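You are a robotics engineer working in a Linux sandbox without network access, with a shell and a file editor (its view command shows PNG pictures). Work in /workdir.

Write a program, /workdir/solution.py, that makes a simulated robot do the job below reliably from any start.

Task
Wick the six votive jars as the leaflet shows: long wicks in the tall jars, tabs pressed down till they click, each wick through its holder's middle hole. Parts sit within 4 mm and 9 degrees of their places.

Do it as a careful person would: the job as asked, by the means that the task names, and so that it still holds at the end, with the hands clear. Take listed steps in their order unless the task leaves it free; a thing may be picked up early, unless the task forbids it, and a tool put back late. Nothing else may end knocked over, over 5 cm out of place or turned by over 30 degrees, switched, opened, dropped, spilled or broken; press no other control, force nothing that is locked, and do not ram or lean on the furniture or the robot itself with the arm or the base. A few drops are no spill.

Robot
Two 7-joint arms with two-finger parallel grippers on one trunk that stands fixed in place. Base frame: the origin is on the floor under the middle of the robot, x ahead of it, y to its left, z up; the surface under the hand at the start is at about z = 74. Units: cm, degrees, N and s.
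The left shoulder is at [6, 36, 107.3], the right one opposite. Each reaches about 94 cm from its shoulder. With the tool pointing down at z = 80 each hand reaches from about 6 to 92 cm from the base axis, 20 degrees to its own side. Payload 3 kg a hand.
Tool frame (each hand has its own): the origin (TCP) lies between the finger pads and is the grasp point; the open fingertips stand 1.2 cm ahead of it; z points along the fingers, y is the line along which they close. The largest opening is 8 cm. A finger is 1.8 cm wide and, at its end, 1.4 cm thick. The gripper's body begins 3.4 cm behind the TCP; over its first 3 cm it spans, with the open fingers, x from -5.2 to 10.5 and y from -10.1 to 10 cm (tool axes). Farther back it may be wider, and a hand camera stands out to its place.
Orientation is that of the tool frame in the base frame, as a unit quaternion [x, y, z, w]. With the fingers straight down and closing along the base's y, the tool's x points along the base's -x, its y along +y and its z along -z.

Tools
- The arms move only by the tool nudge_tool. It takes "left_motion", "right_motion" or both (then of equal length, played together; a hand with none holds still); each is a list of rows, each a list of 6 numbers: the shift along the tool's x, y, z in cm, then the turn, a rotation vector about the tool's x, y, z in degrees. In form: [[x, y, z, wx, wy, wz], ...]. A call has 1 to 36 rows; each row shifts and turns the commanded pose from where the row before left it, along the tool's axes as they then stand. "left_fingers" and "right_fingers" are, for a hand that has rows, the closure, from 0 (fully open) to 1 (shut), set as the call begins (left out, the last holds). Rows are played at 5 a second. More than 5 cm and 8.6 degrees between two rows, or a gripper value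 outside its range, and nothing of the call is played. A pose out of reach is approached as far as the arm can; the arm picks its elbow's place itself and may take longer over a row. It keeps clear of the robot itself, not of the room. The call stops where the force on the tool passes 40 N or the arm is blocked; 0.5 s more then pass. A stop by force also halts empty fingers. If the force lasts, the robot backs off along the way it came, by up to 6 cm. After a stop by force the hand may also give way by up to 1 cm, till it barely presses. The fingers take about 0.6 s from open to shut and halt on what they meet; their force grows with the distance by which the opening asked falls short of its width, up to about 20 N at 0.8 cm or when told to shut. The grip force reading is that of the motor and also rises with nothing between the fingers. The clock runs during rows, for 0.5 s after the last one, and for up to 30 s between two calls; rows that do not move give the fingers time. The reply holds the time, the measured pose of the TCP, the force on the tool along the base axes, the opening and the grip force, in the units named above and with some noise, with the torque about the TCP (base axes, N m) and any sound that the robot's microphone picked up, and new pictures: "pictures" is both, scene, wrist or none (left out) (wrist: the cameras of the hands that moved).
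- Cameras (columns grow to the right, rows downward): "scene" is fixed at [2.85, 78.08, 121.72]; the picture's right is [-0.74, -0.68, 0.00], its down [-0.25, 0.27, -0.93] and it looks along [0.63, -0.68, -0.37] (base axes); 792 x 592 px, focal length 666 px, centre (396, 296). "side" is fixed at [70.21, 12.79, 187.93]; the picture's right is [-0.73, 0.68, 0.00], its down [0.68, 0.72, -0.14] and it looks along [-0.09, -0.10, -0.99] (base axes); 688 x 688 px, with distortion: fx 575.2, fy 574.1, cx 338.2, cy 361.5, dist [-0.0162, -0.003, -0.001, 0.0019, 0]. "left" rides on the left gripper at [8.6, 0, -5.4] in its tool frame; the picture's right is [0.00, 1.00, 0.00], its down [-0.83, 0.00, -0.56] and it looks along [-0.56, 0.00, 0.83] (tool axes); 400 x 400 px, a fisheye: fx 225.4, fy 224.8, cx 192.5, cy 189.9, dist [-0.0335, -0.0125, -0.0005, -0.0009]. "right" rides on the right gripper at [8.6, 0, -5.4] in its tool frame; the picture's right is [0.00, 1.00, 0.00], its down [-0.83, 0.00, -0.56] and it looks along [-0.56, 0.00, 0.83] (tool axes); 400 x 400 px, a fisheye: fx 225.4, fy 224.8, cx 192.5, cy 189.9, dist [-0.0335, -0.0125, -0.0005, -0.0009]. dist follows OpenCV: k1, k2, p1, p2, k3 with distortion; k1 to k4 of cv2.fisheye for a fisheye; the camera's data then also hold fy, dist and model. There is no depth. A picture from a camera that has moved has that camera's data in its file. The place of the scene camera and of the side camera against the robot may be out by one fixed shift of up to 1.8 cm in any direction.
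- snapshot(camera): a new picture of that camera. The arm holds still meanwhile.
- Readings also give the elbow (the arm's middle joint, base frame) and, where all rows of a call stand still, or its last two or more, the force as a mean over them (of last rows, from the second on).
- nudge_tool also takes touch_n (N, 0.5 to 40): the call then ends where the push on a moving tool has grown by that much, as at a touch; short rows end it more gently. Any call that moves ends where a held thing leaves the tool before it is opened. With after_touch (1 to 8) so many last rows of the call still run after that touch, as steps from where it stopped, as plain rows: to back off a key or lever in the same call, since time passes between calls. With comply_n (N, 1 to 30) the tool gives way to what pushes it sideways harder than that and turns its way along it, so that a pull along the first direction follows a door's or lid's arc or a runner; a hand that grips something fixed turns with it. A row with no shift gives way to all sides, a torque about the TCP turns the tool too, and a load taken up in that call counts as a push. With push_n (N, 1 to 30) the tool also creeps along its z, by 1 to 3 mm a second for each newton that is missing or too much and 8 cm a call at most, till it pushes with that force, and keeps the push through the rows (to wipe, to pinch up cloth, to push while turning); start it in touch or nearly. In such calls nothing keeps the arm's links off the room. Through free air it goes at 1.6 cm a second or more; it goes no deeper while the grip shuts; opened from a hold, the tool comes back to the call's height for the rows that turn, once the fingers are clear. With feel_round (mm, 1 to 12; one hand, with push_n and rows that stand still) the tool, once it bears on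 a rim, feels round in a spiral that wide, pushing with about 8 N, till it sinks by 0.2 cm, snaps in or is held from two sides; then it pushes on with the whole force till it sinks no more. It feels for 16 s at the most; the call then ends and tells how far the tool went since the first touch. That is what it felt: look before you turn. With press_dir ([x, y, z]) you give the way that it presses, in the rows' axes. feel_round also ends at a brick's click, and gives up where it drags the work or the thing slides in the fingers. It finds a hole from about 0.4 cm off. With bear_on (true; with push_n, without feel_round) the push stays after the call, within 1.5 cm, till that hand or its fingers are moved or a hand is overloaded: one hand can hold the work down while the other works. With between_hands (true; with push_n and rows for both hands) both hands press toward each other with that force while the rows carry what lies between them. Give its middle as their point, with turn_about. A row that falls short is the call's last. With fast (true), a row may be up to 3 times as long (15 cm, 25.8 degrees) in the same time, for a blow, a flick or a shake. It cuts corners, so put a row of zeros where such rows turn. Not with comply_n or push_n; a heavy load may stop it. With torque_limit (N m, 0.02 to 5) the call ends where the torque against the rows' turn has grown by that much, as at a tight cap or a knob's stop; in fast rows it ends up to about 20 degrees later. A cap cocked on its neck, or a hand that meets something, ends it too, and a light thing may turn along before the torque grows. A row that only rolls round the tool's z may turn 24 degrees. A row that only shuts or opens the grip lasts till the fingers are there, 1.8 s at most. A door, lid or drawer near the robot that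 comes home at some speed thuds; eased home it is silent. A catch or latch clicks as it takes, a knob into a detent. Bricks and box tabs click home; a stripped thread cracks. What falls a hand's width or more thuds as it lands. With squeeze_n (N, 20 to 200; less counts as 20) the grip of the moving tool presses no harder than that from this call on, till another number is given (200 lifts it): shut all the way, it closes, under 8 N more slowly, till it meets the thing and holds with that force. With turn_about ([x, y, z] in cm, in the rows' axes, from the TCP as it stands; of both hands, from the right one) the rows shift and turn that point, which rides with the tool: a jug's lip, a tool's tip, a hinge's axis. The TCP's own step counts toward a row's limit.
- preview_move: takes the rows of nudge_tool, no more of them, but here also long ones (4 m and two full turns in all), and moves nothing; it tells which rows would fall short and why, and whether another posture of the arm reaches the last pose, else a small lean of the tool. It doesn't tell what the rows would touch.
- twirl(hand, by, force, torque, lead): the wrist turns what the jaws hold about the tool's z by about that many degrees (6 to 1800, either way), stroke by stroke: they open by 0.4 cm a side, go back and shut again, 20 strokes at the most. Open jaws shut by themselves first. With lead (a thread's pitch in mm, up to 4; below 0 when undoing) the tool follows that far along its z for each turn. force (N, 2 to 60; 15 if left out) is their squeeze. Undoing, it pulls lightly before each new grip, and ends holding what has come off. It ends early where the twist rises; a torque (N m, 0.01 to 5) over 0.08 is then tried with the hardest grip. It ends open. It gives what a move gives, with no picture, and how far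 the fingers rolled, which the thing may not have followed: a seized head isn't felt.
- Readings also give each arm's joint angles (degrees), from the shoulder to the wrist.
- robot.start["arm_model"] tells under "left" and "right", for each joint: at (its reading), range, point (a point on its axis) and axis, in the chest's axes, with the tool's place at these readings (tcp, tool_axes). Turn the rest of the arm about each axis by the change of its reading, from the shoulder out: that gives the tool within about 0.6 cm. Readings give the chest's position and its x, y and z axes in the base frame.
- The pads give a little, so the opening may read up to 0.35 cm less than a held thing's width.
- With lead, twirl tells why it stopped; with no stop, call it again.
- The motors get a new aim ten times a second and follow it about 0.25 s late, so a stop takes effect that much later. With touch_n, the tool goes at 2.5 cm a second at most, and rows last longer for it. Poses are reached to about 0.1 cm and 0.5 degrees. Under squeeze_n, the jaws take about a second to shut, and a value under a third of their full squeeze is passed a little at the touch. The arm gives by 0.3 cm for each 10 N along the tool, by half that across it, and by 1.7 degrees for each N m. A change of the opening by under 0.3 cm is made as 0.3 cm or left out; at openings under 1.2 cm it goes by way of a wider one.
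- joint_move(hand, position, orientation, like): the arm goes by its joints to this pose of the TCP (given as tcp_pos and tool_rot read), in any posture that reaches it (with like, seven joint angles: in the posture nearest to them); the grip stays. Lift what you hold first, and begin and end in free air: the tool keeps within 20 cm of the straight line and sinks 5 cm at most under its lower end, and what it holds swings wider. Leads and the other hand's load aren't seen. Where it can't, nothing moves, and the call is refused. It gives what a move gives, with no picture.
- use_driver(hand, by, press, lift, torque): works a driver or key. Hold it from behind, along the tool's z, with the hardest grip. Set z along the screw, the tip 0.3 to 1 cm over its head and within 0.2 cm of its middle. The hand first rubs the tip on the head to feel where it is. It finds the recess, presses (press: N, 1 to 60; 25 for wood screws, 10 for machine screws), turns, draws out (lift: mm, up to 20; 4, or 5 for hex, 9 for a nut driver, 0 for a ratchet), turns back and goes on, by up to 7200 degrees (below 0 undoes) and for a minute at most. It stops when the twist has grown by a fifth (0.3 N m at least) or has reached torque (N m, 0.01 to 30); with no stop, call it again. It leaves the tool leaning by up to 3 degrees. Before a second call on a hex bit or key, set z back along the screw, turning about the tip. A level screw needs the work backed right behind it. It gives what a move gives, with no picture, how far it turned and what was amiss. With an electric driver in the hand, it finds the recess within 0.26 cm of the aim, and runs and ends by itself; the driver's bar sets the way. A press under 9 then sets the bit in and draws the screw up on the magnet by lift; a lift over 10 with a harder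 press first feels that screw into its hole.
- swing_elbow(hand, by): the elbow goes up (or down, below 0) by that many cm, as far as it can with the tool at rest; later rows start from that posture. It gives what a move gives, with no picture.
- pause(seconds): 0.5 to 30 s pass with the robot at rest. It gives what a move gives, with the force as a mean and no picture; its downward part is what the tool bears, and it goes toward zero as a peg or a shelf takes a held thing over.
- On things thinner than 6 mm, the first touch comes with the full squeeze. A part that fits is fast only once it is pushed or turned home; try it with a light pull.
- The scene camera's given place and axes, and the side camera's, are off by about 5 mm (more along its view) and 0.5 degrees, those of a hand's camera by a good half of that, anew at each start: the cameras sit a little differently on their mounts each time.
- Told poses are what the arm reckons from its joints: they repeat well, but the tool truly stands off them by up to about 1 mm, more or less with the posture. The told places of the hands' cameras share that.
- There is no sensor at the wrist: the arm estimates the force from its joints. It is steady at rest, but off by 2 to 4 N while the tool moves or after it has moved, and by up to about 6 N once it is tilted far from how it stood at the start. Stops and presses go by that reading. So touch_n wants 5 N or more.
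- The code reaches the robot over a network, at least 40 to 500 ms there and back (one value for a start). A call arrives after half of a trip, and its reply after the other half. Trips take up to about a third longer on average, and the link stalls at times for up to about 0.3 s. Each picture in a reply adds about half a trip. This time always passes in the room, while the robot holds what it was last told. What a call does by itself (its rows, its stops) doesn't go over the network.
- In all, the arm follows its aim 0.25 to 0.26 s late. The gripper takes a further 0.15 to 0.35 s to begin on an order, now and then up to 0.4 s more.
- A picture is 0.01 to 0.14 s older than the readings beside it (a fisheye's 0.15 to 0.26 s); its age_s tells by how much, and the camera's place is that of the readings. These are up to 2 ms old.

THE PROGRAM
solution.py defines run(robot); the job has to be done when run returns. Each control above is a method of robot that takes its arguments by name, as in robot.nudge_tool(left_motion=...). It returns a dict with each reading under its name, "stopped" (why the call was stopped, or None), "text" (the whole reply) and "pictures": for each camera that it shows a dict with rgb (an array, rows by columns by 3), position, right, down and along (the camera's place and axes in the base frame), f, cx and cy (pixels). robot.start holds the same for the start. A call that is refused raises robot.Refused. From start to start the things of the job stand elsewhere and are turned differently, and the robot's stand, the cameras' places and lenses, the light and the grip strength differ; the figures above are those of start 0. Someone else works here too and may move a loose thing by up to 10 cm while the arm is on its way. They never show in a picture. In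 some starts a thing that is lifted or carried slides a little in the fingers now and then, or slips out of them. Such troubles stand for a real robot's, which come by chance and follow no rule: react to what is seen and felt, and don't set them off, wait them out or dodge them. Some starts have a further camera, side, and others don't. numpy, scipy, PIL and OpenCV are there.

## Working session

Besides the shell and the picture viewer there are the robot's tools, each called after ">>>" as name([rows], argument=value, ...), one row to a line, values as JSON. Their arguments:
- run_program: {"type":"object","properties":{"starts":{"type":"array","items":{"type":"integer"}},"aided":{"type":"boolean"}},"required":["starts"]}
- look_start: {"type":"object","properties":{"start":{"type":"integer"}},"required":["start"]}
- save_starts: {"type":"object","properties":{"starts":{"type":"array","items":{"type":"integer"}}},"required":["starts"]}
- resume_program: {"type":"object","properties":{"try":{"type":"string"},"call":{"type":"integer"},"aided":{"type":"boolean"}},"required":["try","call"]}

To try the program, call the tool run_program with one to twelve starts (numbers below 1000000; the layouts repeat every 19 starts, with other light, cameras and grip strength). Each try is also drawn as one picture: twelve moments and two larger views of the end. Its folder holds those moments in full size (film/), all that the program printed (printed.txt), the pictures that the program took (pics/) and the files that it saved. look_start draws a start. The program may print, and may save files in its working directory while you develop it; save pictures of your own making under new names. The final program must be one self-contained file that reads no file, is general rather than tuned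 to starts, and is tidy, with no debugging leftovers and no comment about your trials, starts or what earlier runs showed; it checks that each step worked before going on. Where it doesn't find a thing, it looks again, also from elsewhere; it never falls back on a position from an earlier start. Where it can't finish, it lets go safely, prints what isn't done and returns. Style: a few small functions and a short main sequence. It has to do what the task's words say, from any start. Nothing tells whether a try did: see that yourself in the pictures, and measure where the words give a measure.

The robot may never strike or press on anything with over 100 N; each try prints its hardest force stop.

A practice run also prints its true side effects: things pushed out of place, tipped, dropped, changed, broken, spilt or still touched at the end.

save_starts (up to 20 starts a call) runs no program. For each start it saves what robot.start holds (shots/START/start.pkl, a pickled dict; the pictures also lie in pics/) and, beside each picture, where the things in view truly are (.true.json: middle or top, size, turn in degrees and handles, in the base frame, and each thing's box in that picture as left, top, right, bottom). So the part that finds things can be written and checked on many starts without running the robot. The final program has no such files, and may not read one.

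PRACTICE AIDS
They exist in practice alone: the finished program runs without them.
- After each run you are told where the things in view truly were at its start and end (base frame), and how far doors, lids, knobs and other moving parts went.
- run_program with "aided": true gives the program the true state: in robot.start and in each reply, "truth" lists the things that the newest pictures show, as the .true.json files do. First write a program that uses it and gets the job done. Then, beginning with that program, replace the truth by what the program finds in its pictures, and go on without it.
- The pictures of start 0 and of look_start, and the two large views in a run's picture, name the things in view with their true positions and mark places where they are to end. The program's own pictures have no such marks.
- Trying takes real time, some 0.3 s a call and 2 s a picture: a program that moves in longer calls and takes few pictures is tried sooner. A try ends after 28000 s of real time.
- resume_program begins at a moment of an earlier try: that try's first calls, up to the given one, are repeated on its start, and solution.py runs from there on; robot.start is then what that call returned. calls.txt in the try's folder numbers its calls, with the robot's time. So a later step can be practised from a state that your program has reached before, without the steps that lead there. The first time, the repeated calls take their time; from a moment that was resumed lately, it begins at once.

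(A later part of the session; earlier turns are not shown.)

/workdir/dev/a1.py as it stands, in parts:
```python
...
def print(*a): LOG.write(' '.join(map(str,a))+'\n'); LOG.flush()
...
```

```bash
cd /workdir && sed -n 1,140p runs/009_start2/log.txt | cut -c1-220
```

```text
   5.4 #3    shot 0 left [ 70.  18. 104.   0. -20.] survey
   9.8 #5    shot 1 left [ 72.  52. 104.   0. -20.] survey
  13.1 #7    shot 2 left [ 55.  60. 104.  -0. -20.] survey
  17.4 #9    shot 3 left [ 48.  30. 104.   0. -20.] survey
  26.5 #13    shot 4 right [ 70. -20. 104.   0. -20.] survey
  29.7 #15    shot 5 right [ 55. -20. 104.   0. -20.] survey
  29.7 #15 map True 
      <board [50.8  23.37 75.1 ] y97 l0 s0.60 | err [-0.2  -0.03  0.  ] dy-0> 
      <short jar [66.41 53.35 76.7 ] y0 l0 s0.60 | err [-0.19 -0.25  0.  ]> 
      <short jar [40.23 46.74 76.7 ] y0 l0 s0.60 | err [-0.17 -0.46  0.  ]> 
      <tall jar [51.48 50.55 77.9 ] y0 l0 s0.59 | err [-0.32  0.05 -0.  ]> 
      <short jar [54.07 66.8  76.7 ] y0 l0 s0.58 | err [-0.33 -0.3   0.  ]> 
      <tall jar [42.05 68.7  77.9 ] y0 l0 s0.57 | err [ 0.05 -0.3  -0.  ]> 
      <tall jar [67.15 63.95 77.9 ] y0 l0 s0.49 | err [-0.15 -0.45 -0.  ]>
  39.6 #17    shot 6 right [ 42.54 -13.95  87.3  -59.41   0.  ] take_stock/calibrate_camera/look_at
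  46.3 #19    shot 7 right [ 42.4  -14.48  84.96  30.59   0.  ] take_stock/calibrate_camera/look_at
  53.1 #21    shot 8 right [ 42.94 -14.62  84.75 120.59   0.  ] take_stock/calibrate_camera/look_at
  57.1 #24    shot 9 right [ 42.05 -13.12  94.03 120.59 -25.  ] take_stock/calibrate_camera/look_at
  57.1 #24 calibrate True 4 [-0.01  0.   -0.01] [ 0.12 -0.02 -0.17]
  68.3 #26    shot 10 right [ 53.55  -9.91  94.45 -14.57   0.  ] take_stock/look_at
  74.7 #28    shot 11 right [ 56.25 -15.59  94.45  65.43   0.  ] take_stock/look_at
  94.9 #33    shot 12 left [  41.4    -1.17   85.72 -136.84    0.  ] take_stock/calibrate_camera/look_at
 101.7 #35    shot 13 left [ 40.84  -1.15  84.82 -46.84   0.  ] take_stock/calibrate_camera/look_at
 108.5 #37    shot 14 left [40.83 -1.71 84.74 43.16  0.  ] take_stock/calibrate_camera/look_at
 112.5 #40    shot 15 left [ 42.1   -0.51  94.03  43.16 -25.  ] take_stock/calibrate_camera/look_at
 112.5 #40 calibrate True 4 [-0.05  0.28 -0.49] [-0.3  -0.44  0.05]
 122.5 #42    shot 16 left [ 51.55  22.05  92.48 -60.74 -25.  ] take_stock/look_at
 129.2 #44    shot 17 left [ 52.13  24.11  92.36  29.26 -25.  ] take_stock/look_at
 129.2 #44 stock 
      <board [50.82 23.47 75.1 ] y97 l0 s0.67 | err [-0.18  0.07  0.  ] dy-0> 
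      <short jar [66.41 53.35 76.7 ] y0 l0 s0.60 | err [-0.19 -0.25  0.  ]> 
      <short jar [40.23 46.74 76.7 ] y0 l0 s0.60 | err [-0.17 -0.46  0.  ]> 
      <tall jar [51.48 50.55 77.9 ] y0 l0 s0.59 | err [-0.32  0.05 -0.  ]> 
      <short jar [54.07 66.8  76.7 ] y0 l0 s0.58 | err [-0.33 -0.3   0.  ]> 
      <tall jar [42.05 68.7  77.9 ] y0 l0 s0.57 | err [ 0.05 -0.3  -0.  ]> 
      <tall jar [67.15 63.95 77.9 ] y0 l0 s0.49 | err [-0.15 -0.45 -0.  ]> 
      <short wick [ 55.43 -20.72  78.55] y0 l0 s0.65> 
      <short wick [ 56.66 -16.89  78.55] y0 l0 s0.63> 
      <short wick [ 57.9  -13.09  78.55] y0 l0 s0.70> 
      <long wick [59.19 -9.27 79.75] y0 l0 s0.61 | err [-0.01 -0.07  0.05]> 
      <long wick [60.37 -5.44 79.75] y0 l0 s0.62 | err [-0.03 -0.04  0.05]> 
      <long wick [61.67 -1.64 79.75] y0 l0 s0.63 | err [-0.03 -0.04  0.05]> 
      <holder [ 43.63 -18.45  76.45] y-172 l0 s0.00 | err [ 0.03 -0.05 -0.05] dy0> 
      <holder [ 43.   -14.2   76.45] y-172 l0 s0.00 | err [-0.   -0.   -0.05] dy0> 
      <holder [42.37 -9.95 76.45] y-172 l0 s0.00 | err [-0.03 -0.05 -0.05] dy0> 
      <holder [41.74 -5.69 76.45] y-172 l0 s0.00 | err [ 0.04  0.01 -0.05] dy0> 
      <holder [41.11 -1.44 76.45] y-172 l0 s0.00 | err [ 0.01 -0.04 -0.05] dy0> 
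      <holder [40.48  2.81 76.45] y-172 l0 s0.00 | err [-0.02  0.01 -0.05] dy0>
 129.2 #45 PICK left <tall jar [51.48 50.55 77.9 ] y0 l0 s0.59 | err [-0.32  0.05 -0.  ]> (0, 0, -0.8) [51.48 50.55 81.   15.    0.  ] gap 8.0 cost 0.0
 136.2 #47    shot 18 left [51.48 50.55 86.71 15.    0.  ] pick
 136.2 #47    confirm <tall jar [51.48 50.55 77.9 ] y0 l0 s0.59 | err [-0.32  0.05 -0.  ]> -> <tall jar [51.57 50.54 77.9 ] y0 l0 s0.76 | err [-0.23  0.04 -0.  ]>
 140.2 #50    lower left 0.02 [0.5 0.1 1. ] 
 142.2 #51    got 5.75 <tall jar [51.58 50.51 77.9 ] y-0 l0 s0.76 | err [-0.22  0.01 -0.  ]>
 148.4 #54    shot 19 left [ 56.94  14.2   85.23 -15.     0.03] seat_jar
 148.4 #54    load <tall jar [56.93 14.12 82.19] y-30 l0 s0.76 | err [-0.17  0.02 -0.01]> -> <tall jar [56.93 14.12 82.19] y-30 l0 s0.76 | err [-0.17  0.02 -0.01]>
 152.4 #57    lower left 0.03 [-0.6  1.1  1.2] <tall jar [57.   14.24 78.93] y-30 l0 s0.76 | err [-0.2   0.04  0.03]>
 157.6 #61    shot 20 left [ 56.95  14.27  87.05 -15.06  -0.11] seat_jar/release
 157.6 #61    confirm <tall jar [57.   14.15 78.9 ] y0 l0 s0.00 | err [-0.1   0.05 -0.  ]> -> <tall jar [56.9 14.2 78.9] y0 l0 s0.64 | err [-0.2  0.1 -0. ]>
 157.6 #61 DONE seat_jar <tall jar [56.9 14.2 78.9] y0 l0 s0.64 | err [-0.2  0.1 -0. ]>
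 157.6 #62 PICK left <tall jar [67.15 63.95 77.9 ] y0 l0 s0.49 | err [-0.15 -0.45 -0.  ]> (0, 0, -0.8) [67.15 63.95 81.   15.    0.  ] gap 8.0 cost 0.1
 164.8 #64    shot 21 left [67.15 63.95 86.06 15.    0.  ] pick
 164.8 #64    confirm <tall jar [67.15 63.95 77.9 ] y0 l0 s0.49 | err [-0.15 -0.45 -0.  ]> -> <tall jar [67.16 64.4  77.9 ] y0 l0 s0.73 | err [-0.14 -0.   -0.  ]>
 168.9 #67    lower left 0.09 [-0.8  0.8  1.2] 
 171.0 #68    got 5.7 <tall jar [67.17 64.35 77.9 ] y0 l0 s0.73 | err [-0.13 -0.05  0.  ]>
 178.2 #71    shot 22 left [ 55.82  24.06  85.24 -15.     0.23] seat_jar
 178.2 #71    load <tall jar [55.9  24.02 82.08] y-30 l0 s0.73 | err [-0.2   0.02 -0.02]> -> <tall jar [55.9  24.02 82.08] y-30 l0 s0.73 | err [-0.2   0.02 -0.02]>
 182.2 #74    lower left 0.0 [1.8 1.  1.2] <tall jar [55.78 24.06 78.9 ] y-30 l0 s0.73 | err [-0.12  0.06  0.  ]>
 187.5 #78    shot 23 left [ 55.82  24.05  87.04 -14.93   0.11] seat_jar/release
 187.5 #78    confirm <tall jar [55.79 24.08 78.9 ] y0 l0 s0.00 | err [-0.11  0.08 -0.  ]> -> <tall jar [55.71 24.06 78.9 ] y0 l0 s0.57 | err [-0.19  0.06 -0.  ]>
 187.5 #78 DONE seat_jar <tall jar [55.71 24.06 78.9 ] y0 l0 s0.57 | err [-0.19  0.06 -0.  ]>
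 187.5 #79 PICK left <tall jar [42.05 68.7  77.9 ] y0 l0 s0.57 | err [ 0.05 -0.3  -0.  ]> (0, 0, -0.8) [42.05 68.7  81.   45.    0.  ] gap 8.0 cost 0.0
 194.6 #81    shot 24 left [42.05 68.7  86.06 45.    0.  ] pick
 194.6 #81    confirm <tall jar [42.05 68.7  77.9 ] y0 l0 s0.57 | err [ 0.05 -0.3  -0.  ]> -> <tall jar [41.86 69.03 77.9 ] y0 l0 s0.77 | err [-0.14  0.03 -0.  ]>
 198.9 #84    lower left -0.01 [0.  0.8 0.9] 
 200.9 #85    got 5.68 <tall jar [41.93 68.96 77.9 ] y-0 l0 s0.77 | err [-0.07 -0.14 -0.  ]>
 206.8 #88    shot 25 left [54.58 34.04 85.21 -0.    0.24] seat_jar
 206.8 #88    load <tall jar [54.69 33.99 81.97] y-45 l0 s0.77 | err [-0.11 -0.01 -0.03]> -> <tall jar [54.69 33.99 81.97] y-45 l0 s0.77 | err [-0.11 -0.01 -0.03]>
 210.9 #91    lower left -0.0 [1.4 1.3 1.6] <tall jar [54.67 34.   78.9 ] y-45 l0 s0.77 | err [-0.13  0.   -0.  ]>
 216.1 #95    shot 26 left [54.67 34.01 87.    0.11  0.23] seat_jar/release
 216.1 #95    confirm <tall jar [54.57 34.   78.9 ] y0 l0 s0.00 | err [-0.23  0.   -0.  ]> -> <tall jar [54.55 34.   78.9 ] y0 l0 s0.60 | err [-0.25 -0.   -0.  ]>
 216.1 #95 DONE seat_jar <tall jar [54.55 34.   78.9 ] y0 l0 s0.60 | err [-0.25 -0.   -0.  ]>
 216.1 #96 PICK left <short jar [40.23 46.74 76.7 ] y0 l0 s0.60 | err [-0.17 -0.46  0.  ]> (0, 0, -0.8) [40.23 46.74 78.6  15.    0.  ] gap 8.0 cost 0.0
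 221.7 #98    shot 27 left [40.23 46.74 84.12 15.    0.  ] pick
 221.7 #98    confirm <short jar [40.23 46.74 76.7 ] y0 l0 s0.60 | err [-0.17 -0.46  0.  ]> -> <short jar [40.2 47.2 76.7] y0 l0 s0.76 | err [-0.2 -0.   0. ]>
 225.6 #101    lower left -0.04 [-0.1 -0.2  0.3] 
 227.6 #102    got 5.76 <short jar [40.21 47.15 76.7 ] y-0 l0 s0.76 | err [-0.19 -0.05  0.  ]>
 233.5 #105    shot 28 left [ 46.98  12.96  82.77 -15.     0.11] seat_jar
 233.5 #105    load <short jar [46.99 12.9  80.82] y-30 l0 s0.76 | err [-0.21  0.1   0.02]> -> <short jar [46.99 12.9  80.82] y-30 l0 s0.76 | err [-0.21  0.1   0.02]>
 237.3 #108    lower left 0.02 [2.  0.1 2.4] <short jar [47.04 12.95 77.72] y-30 l0 s0.76 | err [-0.16  0.05  0.02]>
 242.7 #112    shot 29 left [ 46.95  12.97  84.59 -15.06   0.21] seat_jar/release
 242.7 #112    confirm <short jar [47.07 12.94 77.7 ] y0 l0 s0.00 | err [-0.13  0.04  0.  ]> -> <short jar [47.03 12.96 77.7 ] y0 l0 s0.72 | err [-0.17  0.06  0.  ]>
 242.7 #112 DONE seat_jar <short jar [47.03 12.96 77.7 ] y0 l0 s0.72 | err [-0.17  0.06  0.  ]>
 242.7 #113 PICK left <short jar [66.41 53.35 76.7 ] y0 l0 s0.60 | err [-0.19 -0.25  0.  ]> (0, 0, -0.8) [66.41 53.35 78.6  15.    0.  ] gap 8.0 cost 0.0
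 250.2 #115    shot 30 left [66.41 53.35 83.67 15.    0.  ] pick
 250.2 #115    confirm <short jar [66.41 53.35 76.7 ] y0 l0 s0.60 | err [-0.19 -0.25  0.  ]> -> <short jar [66.46 53.55 76.7 ] y0 l0 s0.77 | err [-0.14 -0.05  0.  ]>
 254.1 #118    lower left 0.07 [1.4 0.2 1.1] 
 256.1 #119    got 5.76 <short jar [66.47 53.51 76.7 ] y0 l0 s0.77 | err [-0.13  0.01  0.  ]>
 262.9 #122    shot 31 left [ 45.8   22.88  82.87 -15.     0.34] seat_jar
 262.9 #122    load <short jar [45.8  22.77 80.83] y-30 l0 s0.77 | err [-0.2   0.07  0.03]> -> <short jar [45.8  22.77 80.83] y-30 l0 s0.77 | err [-0.2   0.07  0.03]>
 266.9 #125    lower left 0.02 [0.1 1.  1.2] <short jar [45.91 22.88 77.72] y-30 l0 s0.77 | err [-0.19  0.08  0.02]>
 272.2 #129    shot 32 left [ 45.85  22.9   84.69 -15.29   0.47] seat_jar/release
 272.2 #129    confirm <short jar [45.86 22.86 77.7 ] y0 l0 s0.00 | err [-0.24  0.06  0.  ]> -> <short jar [45.9  22.85 77.7 ] y0 l0 s0.68 | err [-0.2   0.05  0.  ]>
 272.2 #129 DONE seat_jar <short jar [45.9  22.85 77.7 ] y0 l0 s0.68 | err [-0.2   0.05  0.  ]>
 272.2 #130 PICK left <short jar [54.07 66.8  76.7 ] y0 l0 s0.58 | err [-0.33 -0.3   0.  ]> (0, 0, -0.8) [54.07 66.8  78.6  30.    0.  ] gap 8.0 cost 0.0
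 279.4 #132    shot 33 left [54.07 66.8  83.67 30.    0.  ] pick
 279.4 #132    confirm <short jar [54.07 66.8  76.7 ] y0 l0 s0.58 | err [-0.33 -0.3   0.  ]> -> <short jar [54.21 67.15 76.7 ] y0 l0 s0.75 | err [-0.19  0.05  0.  ]>
 283.3 #135    lower left -0.05 [ 0.  -0.5  2. ] 
 285.2 #136    got 5.74 <short jar [54.23 67.12 76.7 ] y-0 l0 s0.75 | err [-0.07 -0.08  0.  ]>
 290.9 #139    shot 34 left [44.73 32.78 82.73  0.    0.33] seat_jar
 290.9 #139    load <short jar [44.66 32.85 80.88] y-30 l0 s0.75 | err [-0.14  0.05 -0.02]> -> <short jar [44.66 32.85 80.88] y-30 l0 s0.75 | err [-0.14  0.05 -0.02]>
 294.0 #141    lower left -0.01 [ 0.9  1.1 -0.1] <short jar [44.73 32.75 77.69] y-30 l0 s0.75 | err [-0.07 -0.05 -0.01]>
 299.4 #145    shot 35 left [44.81 32.75 84.52  0.34  0.46] seat_jar/release
 299.4 #145    confirm <short jar [44.65 32.79 77.7 ] y0 l0 s0.00 | err [-0.15 -0.01  0.  ]> -> <short jar [44.62 32.8  77.7 ] y0 l0 s0.71 | err [-0.18 -0.    0.  ]>
 299.4 #145 DONE seat_jar <short jar [44.62 32.8  77.7 ] y0 l0 s0.71 | err [-0.18 -0.    0.  ]>
 299.4 #146 PICK left <long wick [61.67 -1.64 79.75] y0 l0 s0.63 | err [-0.03 -0.04  0.05]> (0, 0, -0.7) [ 61.67  -1.64  84.3  -30.     0.  ] gap 2.41 cost 0.0
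 307.1 #149    shot 36 left [ 61.67  -1.64  89.3  -30.     0.  ] pick
 307.1 #149    confirm <long wick [61.67 -1.64 79.75] y0 l0 s0.63 | err [-0.03 -0.04  0.05]> -> <long wick [61.51 -1.64 79.75] y0 l0 s0.68 | err [-0.19 -0.04  0.05]>
 310.8 #152    lower left 0.0 [-0.4  0.7  1.8] 
 313.0 #153    got 0.14 <long wick [61.47 -1.72 79.75] y0 l0 s0.68 | err [-0.13  0.08 -0.05]>
 318.2 #156    shot 37 left [ 56.83  14.25  94.07 -30.     0.22] press_wick
 318.2 #156    load <long wick [56.79 14.18 89.45] y0 l0 s0.68 | err [-0.11  0.08  0.05]> -> <long wick [56.79 14.18 89.45] y0 l0 s0.68 | err [-0.11  0.08  0.05]>
 318.2 #156    confirm <tall jar [56.9 14.2 78.9] y0 l0 s0.64 | err [-0.2  0.1 -0. ]> -> <tall jar [56.87 14.2  78.9 ] y0 l0 s0.45 | err [-0.23  0.1  -0.  ]>
 322.8 #159    !! ['heard: snap'] stopped in row 7 (left hand): the force on the tool changed by as much as was asked; the commanded pose now lies on the row's line, as far along as the tool got
 322.8 #159    lower left 0.04 [ 2.5 -1.2 -1.2] <long wick [56.9  14.26 80.49] y-0 l0 s0.68 | err [-0.2   0.06 -0.01] tilt1>
 328.2 #163    shot 38 left [ 56.8   14.31  90.01 -30.27   0.44] press_wick/release
 328.2 #163    confirm <long wick [56.87 14.2  80.45] y0 l0 s0.00 | err [-0.23  0.   -0.05]> -> <long wick [56.99 14.14 80.45] y0 l0 s0.61 | err [-0.11 -0.06 -0.05]>
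 328.2 #163 DONE press_wick <long wick [56.99 14.14 80.45] y0 l0 s0.61 | err [-0.11 -0.06 -0.05]>
 328.2 #164 PICK left <long wick [60.37 -5.44 79.75] y0 l0 s0.62 | err [-0.03 -0.04  0.05]> (0, 0, -0.7) [ 60.37  -5.44  84.3  -30.     0.  ] gap 2.41 cost 0.1
 333.3 #166    shot 39 left [ 60.37  -5.44  89.4  -30.     0.  ] pick
 333.3 #166    confirm <long wick [60.37 -5.44 79.75] y0 l0 s0.62 | err [-0.03 -0.04  0.05]> -> <long wick [60.28 -5.43 79.75] y0 l0 s0.70 | err [-0.12 -0.03  0.05]>
 337.2 #169    lower left 0.0 [0.4 0.1 1.7] 
 339.1 #170    got 0.14 <long wick [60.31 -5.38 79.75] y-0 l0 s0.70 | err [-0.09  0.02 -0.05]>
 345.6 #173    shot 40 left [ 55.75  24.07  94.11 -15.    -0.39] press_wick
 345.6 #173    load <long wick [55.75 24.1  89.65] y15 l0 s0.70 | err [-0.15 -0.   -0.05] tilt1> -> <long wick [55.75 24.1  89.65] y15 l0 s0.70 | err [-0.15 -0.   -0.05] tilt1>
 345.6 #173    confirm <tall jar [55.71 24.06 78.9 ] y0 l0 s0.57 | err [-0.19  0.06 -0.  ]> -> <tall jar [55.64 24.05 78.9 ] y0 l0 s0.41 | err [-0.26  0.05 -0.  ]>
 350.2 #176    !! ['heard: snap'] stopped in row 7 (left hand): the force on the tool changed by as much as was asked; the commanded pose now lies on the row's line, as far along as the tool got
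 350.2 #176    lower left 0.02 [3.1 0.1 1.5] <long wick [55.67 24.01 80.47] y15 l0 s0.70 | err [-0.23  0.01 -0.03] tilt1>
 355.6 #180    shot 41 left [ 55.68  24.03  90.03 -15.06   0.02] press_wick/release
 355.6 #180    confirm <long wick [55.64 24.05 80.45] y0 l0 s0.00 | err [-0.26  0.05 -0.05]> -> <long wick [55.8  24.01 80.45] y0 l0 s0.62 | err [-0.1   0.01 -0.05]>
 355.6 #180 DONE press_wick <long wick [55.8  24.01 80.45] y0 l0 s0.62 | err [-0.1   0.01 -0.05]>
```

```bash
cd /workdir && cut -c1-200 runs/006_start10/log.txt | head -50; sed -n 1,40p dev/e2.py | cut -c1-220
```

```text
11.4 tall 0 plan 0.1 0 -30 0 grip [ 0.01  0.09 -3.1 ] y-151 t0 w5.75
      over [ 0.03  0.03 -3.11] y-151 t0 w5.75
  OFFSET 0.2
      touch 0.01 [51.7, 12.3, 78.9] y179.0 t0 [61.9, 16.6, 75.1] y-3.0 t0
      set dz 0.01 [51.6, 12.3, 78.9] y179.0 t0 [51.65 12.13 75.1 ]
28.1 tall 1 plan 0.1 15 -30 0 grip [ 0.12  0.12 -3.11] y-79 t0 w5.67
   !! 29.7 [] stopped in row 4 (left hand): the held thing left the tool; the commanded pose is now the measured one
      over [ -7.04   7.22 -14.89] y-173 t90 w0.0
   LOST [68.3, 63.4, 76.9] y-160.0 t90
   lying [64.3, 61.9, 76.9] y20.0 t90
40.9 tall 2 plan 3.1 -135 -15 -10 grip [-0.04  0.06 -3.06] y2 t0 w5.78
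      over [ 0.01  0.09 -3.05] y2 t0 w5.78
  OFFSET 0.3
      touch 0.9 [71.7, 11.2, 79.9] y-13.0 t0 [61.9, 16.6, 75.1] y-3.0 t0
   !! 52.3 ['the left tool went since the first touch: [-0.17, -0.14, -0.94]'] stopped in row 3 (left hand): it sank and bears again, or is held from two sides; the commanded pose is now the measured 
      felt -0.06 [71.6, 11.1, 78.9] y-13.0 t0 [61.9, 16.6, 75.1] y-3.0 t0
      set dz 0.9 [71.6, 11.1, 78.9] y-13.0 t0 [71.62 11.08 75.1 ]
61.6 short 0 plan 0.5 0 -60 0 grip [ 0.02  0.06 -1.82] y21 t0 w5.78
   !! 63.1 [] stopped in row 4 (left hand): the held thing left the tool; the commanded pose is now the measured one
      over [ -0.24   0.09 -12.54] y24 t0 w0.57
   LOST [53.0, 38.4, 76.7] y22.0 t0
72.3 short 0 plan 0.5 0 -60 0 grip [ 0.07  0.09 -1.91] y22 t0 w5.78
      over [ 0.05  0.02 -1.87] y22 t0 w5.78
  OFFSET 0.45
      touch 0.93 [52.2, 22.4, 78.6] y-38.0 t0 [61.9, 16.6, 75.1] y-3.0 t0
      set dz 0.93 [52.2, 22.2, 77.7] y-37.0 t0 [52.18 22.12 75.1 ]
88.6 short 1 plan 0.1 30 -15 0 grip [-0.07 -0.01 -1.9 ] y12 t0 w5.69
      over [-0.09  0.07 -1.88] y12 t0 w5.67
  OFFSET 0.2
      touch -0.0 [62.2, 21.8, 77.7] y-3.0 t0 [61.9, 16.6, 75.1] y-3.0 t0
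      set dz -0.0 [62.2, 21.7, 77.7] y-3.0 t0 [62.16 21.59 75.1 ]
105.3 short 2 plan 0.4 30 -45 0 grip [-0.07  0.07 -1.94] y113 t0 w5.78
   !! 106.8 [] stopped in row 4 (left hand): the held thing left the tool; the commanded pose is now the measured one
      over [  0.02   0.23 -12.73] y114 t0 w0.0
   LOST [53.0, 66.6, 76.7] y142.0 t0
117.4 short 2 plan 0.4 30 -45 0 grip [ 0.02  0.09 -1.88] y112 t0 w5.78
      over [ 0.01  0.04 -1.88] y113 t0 w5.78
  OFFSET 0.3
      touch 0.92 [72.1, 21.2, 78.6] y67.0 t0 [61.9, 16.6, 75.1] y-3.0 t0
      set dz 0.92 [72.2, 20.9, 77.7] y64.0 t0 [72.15 21.07 75.1 ]
  OFFSET 0
wick 0 plan 1.7 right 30 30 10
141.4   grip [ 0.03  0.11 -4.55] y57 t1 w0.15
      over [ 0.06  0.07 -4.63] y58 t0 w0.15
   !! 148.3 ['heard: snap'] stopped in row 9 (right hand): the force on the tool changed by as much as was asked; the commanded pose now lies on the row's line, as far along as the tool got
      press 0.08 [ 0.3 -0.4  2.7] snap 0.17 stopped in row 9 (ri
      set [71.6, 11.1, 80.5] y92.0 t0 jar [71.6, 11.1, 78.9] y-12.0 t0
  OFFSET 0.25
wick 2 plan 0.3 right 45 45 0
157.3   grip [ 0.03  0.01 -4.57] y41 t0 w0.15
def run(robot):
    g = Rig(robot); T = robot.start
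    b = things(T,'board')[0]; a = np.radians(b['yaw']); u = np.array([np.cos(a),np.sin(a)]); v = np.array([-u[1],u[0]])
    c = np.array(b['centre'][:2])
    try:
        P = c - 5*v
        J = [61.6,27.4]
        g.go('left', [*J,90], ori(8)); g.fine('left', [*J,80.5], ori(8), 1)
        g.grip('left', 1); g.snap('left','held')
        g.go('left', [*J,92], ori(8)); g.snap('left','held')
        g.go('left', [*P,92], ori(8)); g.fine('left', [*P,83.5], ori(8)); g.snap('left','over')
        r = g.go('left', [*P,80], ori(8), step=0.3, touch_n=8); print(r['text'])
        g.grip('left', 0); g.snap('left','in')
        g.go('left', [*P,92], ori(8)); g.snap('left','in'); print(things(g.last,'tall'))
        g.go('left', [45,40,100], ori(0))
        W = [76.8,-21.0]
        g.go('right', [*W,92], ori(-9), grip=0.7); g.snap('right','w'); g.fine('right', [*W,84.3], ori(-9), 1); g.snap('right','w')
        g.grip('right', 1); g.snap('right','wheld')
        g.go('right', [*W,96], ori(-9)); g.snap('right','wheld'); print(things(g.last,'wick')[-3:])
        g.go('right', [*P,96], ori(20)); g.snap('right','wover'); g.fine('right', [*P,87], ori(20),1); g.snap('right','win')
        r = g.go('right', [*P,83], ori(20), step=0.2, touch_n=5); print(r['text']); g.snap('right','wtouch')
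        print(things(g.last,'long'))
        for f in (8,12,16,20,25):
            r = g.call('nudge_tool', right_motion=[[0]*6]*8, push_n=f); print(f, r['right_tcp_pos'], r['right_wrist_force'], r['stopped'], extra(r), [k for k in r if not k.startswith(('left','right'))])
            if 'click' in r['text']: break
        g.snap('right','wclick');print(things(g.last,'long'))
        g.grip('right', 0.75); g.go('right', [*P,95], ori(20)); g.snap('right','wdone');print(things(g.last,'long'))
        H = [55.7,-15.7]
        g.go('right', [*H,90], ori(22), grip=0.65); g.fine('right', [*H,77.3], ori(22), 1); g.snap('right','h')
        g.grip('right', 1); g.snap('right','hheld')
        g.go('right', [*H,92], ori(22)); g.snap('right','hheld'); print(things(g.last,'holder')[0])
        g.go('right', [*P,92], ori(98)); g.snap('right','hover'); print(things(g.last,'holder')[0])
        g.fine('right', [*P,87], ori(98)); g.snap('right','hover')
        r = g.go('right', [*P,82], ori(98), step=0.2, touch_n=5); print(extra(r)); g.snap('right','hdown'); print(things(g.last,'holder')[0])
        g.grip('right', 0.72); g.snap('right','hopen'); g.go('right', [*P,90], ori(98)); g.snap('right','hdone'); g.snap('scene')
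        print(things(g.last,'holder')[0], things(g.last,'long'), things(g.last,'tall'))
    finally:
        g.save()
```

```bash
cd /workdir && grep -nE "slipped|left the tool" -B8 -A25 runs/009_start3/log.txt | cut -c1-220 | head -70; for s in 1 2 3 4 5 6 8 9 11 12; do echo "== $s"; grep -E "^ *[0-9.]+ #[0-9]+ +load " runs/009_start$s/log.txt | python -c "
import sys,re
for l in sys.stdin:
    a,b=l.split(' -> ')
    a=a[a.index('<'):]
    e=re.findall(r'err \[([^\]]*)\]',l)
    if a.strip()!=b.strip() or (e and max(abs(float(x)) for x in e[0].split())>0.3): print(l[:260].rstrip())
"; done
```

```text
357- 456.3 #411    shot 47 right [58.49 20.71 87.65 44.9  10.85] press_wick/release
358- 456.3 #411    confirm <short wick [58.43 20.66 79.25] y0 l0 s0.00> -> <short wick [58.62 20.79 79.25] y0 l0 s0.52>
359- 456.3 #411 DONE press_wick <short wick [58.62 20.79 79.25] y0 l0 s0.52>
360- 456.3 #412 PICK right <short wick [ 83.99 -23.06  78.55] y0 l0 s0.66> (0, 0, -0.7) [ 83.74 -23.12  82.19  15.    30.  ] gap 2.41 cost 1.9
361- 463.8 #414    shot 48 right [ 83.74 -23.12  87.22  15.    30.  ] pick
362- 463.8 #414    confirm <short wick [ 83.99 -23.06  78.55] y0 l0 s0.66> -> <short wick [ 84.51 -22.89  78.55] y0 l0 s0.51>
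363- 467.2 #417    lower left 0.05 [ 0.1  1.2 -0.8] 
364- 469.1 #418    got 0.15 <short wick [ 84.53 -22.97  78.55] y-0 l0 s0.51>
365: 470.6 #419    !! [] stopped in row 2 (right hand): the held thing left the tool; the commanded pose is now the measured one
366: 470.6 #419 SETBACK a part slipped out of the fingers
367- 470.6 #419 SEARCH short wick [ 84.53 -23.02  81.47] []
368- 477.4 #424    shot 49 right [ 79.36 -23.87  94.6    9.39  -6.  ] search/look_at
369- 482.8 #426    shot 50 right [ 80.   -17.5   94.04 -50.61   0.  ] search/look_at
370- 491.0 #428    shot 51 right [ 82.02 -29.7   93.96  69.39   0.  ] search/look_at
371- 491.0 #428    likeliest 
372-        <short wick [ 83.9  -23.09  78.86] y0 l1 s0.60> 
373-        <short wick [ 81.96 -10.98  80.04] y-1 l12 s0.51> 
374-        <short wick [83.42 -9.08 77.  ] y-127 l86 s0.43>
375- 504.5 #430    shot 52 right [ 84.01 -23.74  91.21  99.41 -10.  ] search/examine/look_at
376- 511.1 #432    shot 53 right [ 80.91 -23.58  90.01   9.41   2.  ] search/examine/look_at
377- 517.6 #434    shot 54 right [ 83.79 -22.43  90.29 -80.59 -10.  ] search/examine/look_at
378- 517.6 #434    likeliest 
379-        <short wick [ 83.94 -23.09  78.86] y0 l1 s0.61>
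380- 517.6 #434 SEARCHED True <short wick [ 83.94 -23.09  78.86] y0 l1 s0.61>
381- 517.6 #435 PICK right <short wick [ 83.94 -23.09  78.86] y0 l1 s0.61> (0, 0, -0.7) [ 83.66 -23.15  82.5   15.    30.  ] gap 2.41 cost 1.9
382- 526.2 #437    shot 55 right [ 83.66 -23.15  87.73  15.    30.  ] pick
383- 526.2 #437    confirm <short wick [ 83.94 -23.09  78.86] y0 l1 s0.61> -> <short wick [ 84.14 -23.09  78.86] y0 l1 s0.56>
384- 529.7 #440    lower left -0.09 [-0.5  0.4 -0.7] 
385- 531.3 #441    got 0.15 <short wick [ 84.14 -23.11  78.86] y0 l1 s0.56>
386- 540.7 #444    shot 56 right [59.9  30.45 89.51 45.   29.43] press_wick
387- 540.7 #444    load <short wick [60.16 30.6  85.91] y30 l0 s0.56> -> <short wick [60.02 30.47 85.53] y30 l0 s0.56>
388- 540.7 #444    confirm <short jar [60.07 30.59 77.7 ] y0 l0 s0.72 | err [ 0.17 -0.01  0.  ]> -> <short jar [59.89 30.55 77.7 ] y0 l0 s0.62 | err [-0.01 -0.05  0.  ]>
389- 545.2 #447    !! ['heard: snap'] stopped in row 8 (right hand): the force on the tool changed by as much as was asked; the commanded pose now lies on the row's line, as far along as the tool got
390- 545.2 #447    lower left -0.04 [ 2.9  0.2 -1. ] <short wick [59.89 30.62 79.21] y30 l0 s0.56>
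391- 550.3 #451    shot 57 right [59.84 30.58 88.14 45.02 29.86] press_wick/release
== 1
 544.0 #267    load <short wick [57.84 29.73 85.79] y30 l0 s0.62> -> <short wick [57.74 29.82 85.62] y30 l0 s0.62>
== 2
== 3
 345.6 #178    load <long wick [68.4  19.21 89.5 ] y15 l0 s0.61 | err [0.3  0.21 0.  ]> -> <long wick [68.3  19.11 89.3 ] y15 l0 s0.61 | err [ 0.2   0.11 -0.2 ]>
 540.7 #444    load <short wick [60.16 30.6  85.91] y30 l0 s0.56> -> <short wick [60.02 30.47 85.53] y30 l0 s0.56>
== 4
 485.7 #230    load <long wick [71.6  18.53 89.68] y15 l0 s0.50 | err [0.3  0.23 0.18]> -> <long wick [71.52 18.43 89.42] y15 l0 s0.50 | err [ 0.22  0.13 -0.08]>
== 5
== 6
== 8
 409.5 #171    load <short jar [50.54 21.92 80.89] y-45 l1 s0.73 | err [ 0.14 -0.08 -0.01] tilt6> -> <short jar [50.32 21.98 80.93] y-45 l5 s0.69 | err [-0.08 -0.02  0.03] tilt6>
2104.2 #828    load <long wick [45.63 50.05 80.11] y45 l0 s0.69 | err [0.13 0.05 0.01] tilt3> -> <long wick [45.26 50.04 79.87] y45 l0 s0.69 | err [-0.24  0.04 -0.23] tilt3>
2174.2 #879    load <long wick [53.89 60.03 79.76] y75 l0 s0.70 | err [ 0.29  0.23 -0.04] tilt5> -> <long wick [53.34 59.69 79.32] y75 l0 s0.70 | err [-0.26 -0.11 -0.48] tilt5>
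2433.8 #1081    load <long wick [59.75 48.12 79.97] y-0 l0 s0.66 | err [ 0.15  0.02 -0.13] tilt2> -> <long wick [59.54 48.11 79.82] y-0 l0 s0.66 | err [-0.06  0.01 -0.28] tilt2>
2498.5 #1131    load <long wick [59.89 48.05 80.19] y-1 l1 s0.66 | err [ 0.09  0.05 -0.11] tilt3> -> <long wick [59.64 47.99 80.02] y-1 l1 s0.66 | err [-0.16 -0.01 -0.28] tilt3>
2755.9 #1333    load <long wick [59.84 48.11 80.2 ] y0 l0 s0.64 | err [ 0.54  0.21 -0.1 ] tilt9> -> <long wick [58.89 47.87 79.54] y0 l0 s0.64 | err [-0.41 -0.03 -0.76] tilt9>
2819.1 #1384    load <long wick [59.75 48.06 80.03] y0 l0 s0.67 | err [ 0.65  0.16 -0.17] tilt10> -> <long wick [58.74 47.78 79.31] y0 l0 s0.67 | err [-0.36 -0.12 -0.89] tilt10>
2882.8 #1435    load <long wick [59.73 48.   80.17] y0 l0 s0.66 | err [ 0.43  0.1  -0.13] tilt6> -> <long wick [59.08 47.87 79.72] y0 l0 s0.66 | err [-0.22 -0.03 -0.58] tilt6>
2946.0 #1486    load <long wick [59.69 48.06 80.04] y0 l0 s0.66 | err [ 0.09  0.06 -0.06] tilt2> -> <long wick [59.51 48.04 79.92] y0 l0 s0.66 | err [-0.09  0.04 -0.18] tilt2>
3008.5 #1536    load <long wick [59.82 47.97 80.  ] y-0 l0 s0.65 | err [ 0.12  0.07 -0.1 ] tilt3> -> <long wick [59.48 47.96 79.77] y-0 l0 s0.65 | err [-0.22  0.06 -0.33] tilt3>
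3072.0 #1586    load <long wick [59.78 48.   80.09] y0 l0 s0.67 | err [ 0.38  0.1  -0.11] tilt6> -> <long wick [59.19 47.9  79.69] y0 l0 s0.67 | err [-0.21 -0.   -0.51] tilt6>
3135.0 #1636    load <long wick [59.8  48.04 80.  ] y0 l1 s0.66 | err [ 0.2   0.14 -0.1 ] tilt5> -> <long wick [59.34 47.94 79.69] y0 l1 s0.66 | err [-0.26  0.04 -0.41] tilt5>
3197.2 #1685    load <long wick [59.83 48.08 80.17] y0 l1 s0.64 | err [ 0.43  0.18 -0.13] tilt8> -> <long wick [59.   47.91 79.6 ] y0 l1 s0.64 | err [-0.4   0.01 -0.7 ] tilt8>
3323.4 #1786    load <long wick [59.78 48.05 80.09] y-0 l0 s0.66 | err [ 0.18  0.05 -0.11] tilt3> -> <long wick [59.52 48.02 79.91] y-0 l0 s0.66 | err [-0.08  0.02 -0.29] tilt3>
3448.3 #1885    load <long wick [59.7  48.02 79.97] y-0 l0 s0.65 | err [ 0.1   0.02 -0.13] tilt3> -> <long wick [59.44 48.06 79.81] y-0 l0 s0.65 | err [-0.16  0.06 -0.29] tilt3>
3510.2 #1934    load <long wick [59.78 48.01 80.04] y0 l1 s0.65 | err [ 0.18  0.11 -0.06] tilt5> -> <long wick [59.36 47.92 79.75] y0 l1 s0.65 | err [-0.24  0.02 -0.35] tilt5>
3572.8 #1985    load <long wick [59.82 47.98 80.16] y0 l0 s0.66 | err [ 0.22  0.08 -0.04] tilt4> -> <long wick [59.49 47.99 79.94] y0 l0 s0.66 | err [-0.11  0.09 -0.26] tilt4>
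3696.5 #2086    load <long wick [59.9  47.98 80.09] y-0 l0 s0.65 | err [ 0.2   0.08 -0.11] tilt3> -> <long wick [59.59 48.   79.89] y-0 l0 s0.65 | err [-0.11  0.1  -0.31] tilt3>
3758.3 #2136    load <long wick [59.79 47.97 80.06] y-0 l1 s0.64 | err [ 0.29  0.07 -0.14] tilt6> -> <long wick [59.32 47.9  79.74] y-0 l1 s0.64 | err [-0.18  0.   -0.46] tilt6>
3819.4 #2185    load <long wick [59.64 47.97 80.06] y0 l0 s0.66 | err [ 0.74  0.17 -0.14] tilt12> -> <long wick [58.42 47.73 79.22] y0 l0 s0.66 | err [-0.48 -0.07 -0.98] tilt12>
3880.5 #2235    load <long wick [59.71 48.01 80.14] y0 l0 s0.67 | err [ 0.31  0.11 -0.06] tilt6> -> <long wick [59.25 47.91 79.82] y0 l0 s0.67 | err [-0.15  0.01 -0.38] tilt6>
4126.7 #2435    load <long wick [59.74 47.91 80.06] y-0 l1 s0.64 | err [ 0.44  0.11 -0.14] tilt8> -> <long wick [59.01 47.75 79.56] y-0 l1 s0.64 | err [-0.29 -0.05 -0.64] tilt8>
4188.7 #2486    load <long wick [59.84 47.95 80.11] y0 l0 s0.65 | err [ 0.34  0.05 -0.09] tilt6> -> <long wick [59.31 47.88 79.75] y0 l0 s0.65 | err [-0.19 -0.02 -0.45] tilt6>
4251.2 #2537    load <long wick [59.73 47.97 79.98] y-0 l1 s0.64 | err [ 0.23  0.07 -0.12] tilt6> -> <long wick [59.22 47.88 79.64] y-0 l1 s0.64 | err [-0.28 -0.02 -0.46] tilt6>
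4333.4 #2592    load <short wick [ 78.01 -13.96  79.66] y0 l0 s0.73> -> <short wick [ 77.34 -14.17  79.19] y0 l0 s0.73>
4481.2 #2684    load <short wick [49.77 11.56 85.91] y30 l0 s0.63> -> <short wick [49.48 11.14 85.58] y30 l0 s0.63>
4519.3 #2715    load <short wick [ 77.73 -16.29  78.15] y-0 l1 s0.63> -> <short wick [ 77.96 -16.04  78.34] y-0 l1 s0.63>
4704.3 #2834    load <short wick [ 77.71 -16.24  78.23] y0 l1 s0.68> -> <short wick [ 77.89 -16.18  78.35] y0 l1 s0.68>
4834.5 #2935    load <short wick [ 77.8  -16.17  78.31] y0 l0 s0.70> -> <short wick [ 77.62 -16.19  78.19] y0 l0 s0.70>
4896.7 #2984    load <short wick [ 77.69 -16.37  78.25] y-0 l1 s0.70> -> <short wick [ 77.88 -16.34  78.37] y-0 l1 s0.70>
== 9
 297.8 #163    load <long wick [49.68 15.59 89.55] y0 l0 s0.72 | err [-0.02 -0.01  0.05]> -> <long wick [49.59 15.4  89.56] y0 l0 s0.72 | err [-0.11 -0.2   0.06]>
 321.2 #180    load <long wick [59.12 18.37 89.39] y15 l0 s0.73 | err [ 0.12 -0.03 -0.01]> -> <long wick [58.96 18.23 89.31] y15 l0 s0.73 | err [-0.04 -0.17 -0.09]>
 398.9 #248    load <short wick [56.24 27.98 85.96] y15 l0 s0.63> -> <short wick [56.09 27.88 85.8 ] y15 l0 s0.63>
 428.3 #266    load <short wick [66.01 30.96 85.84] y30 l0 s0.54> -> <short wick [65.88 31.24 85.56] y30 l0 s0.54>
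== 11
 499.1 #245    load <short wick [54.71 30.27 86.21] y30 l0 s0.64> -> <short wick [54.56 30.24 86.02] y30 l0 s0.64>
== 12
 378.6 #220    load <short wick [62.26 30.82 85.94] y30 l1 s0.60> -> <short wick [62.14 30.71 85.76] y30 l1 s0.60>
```

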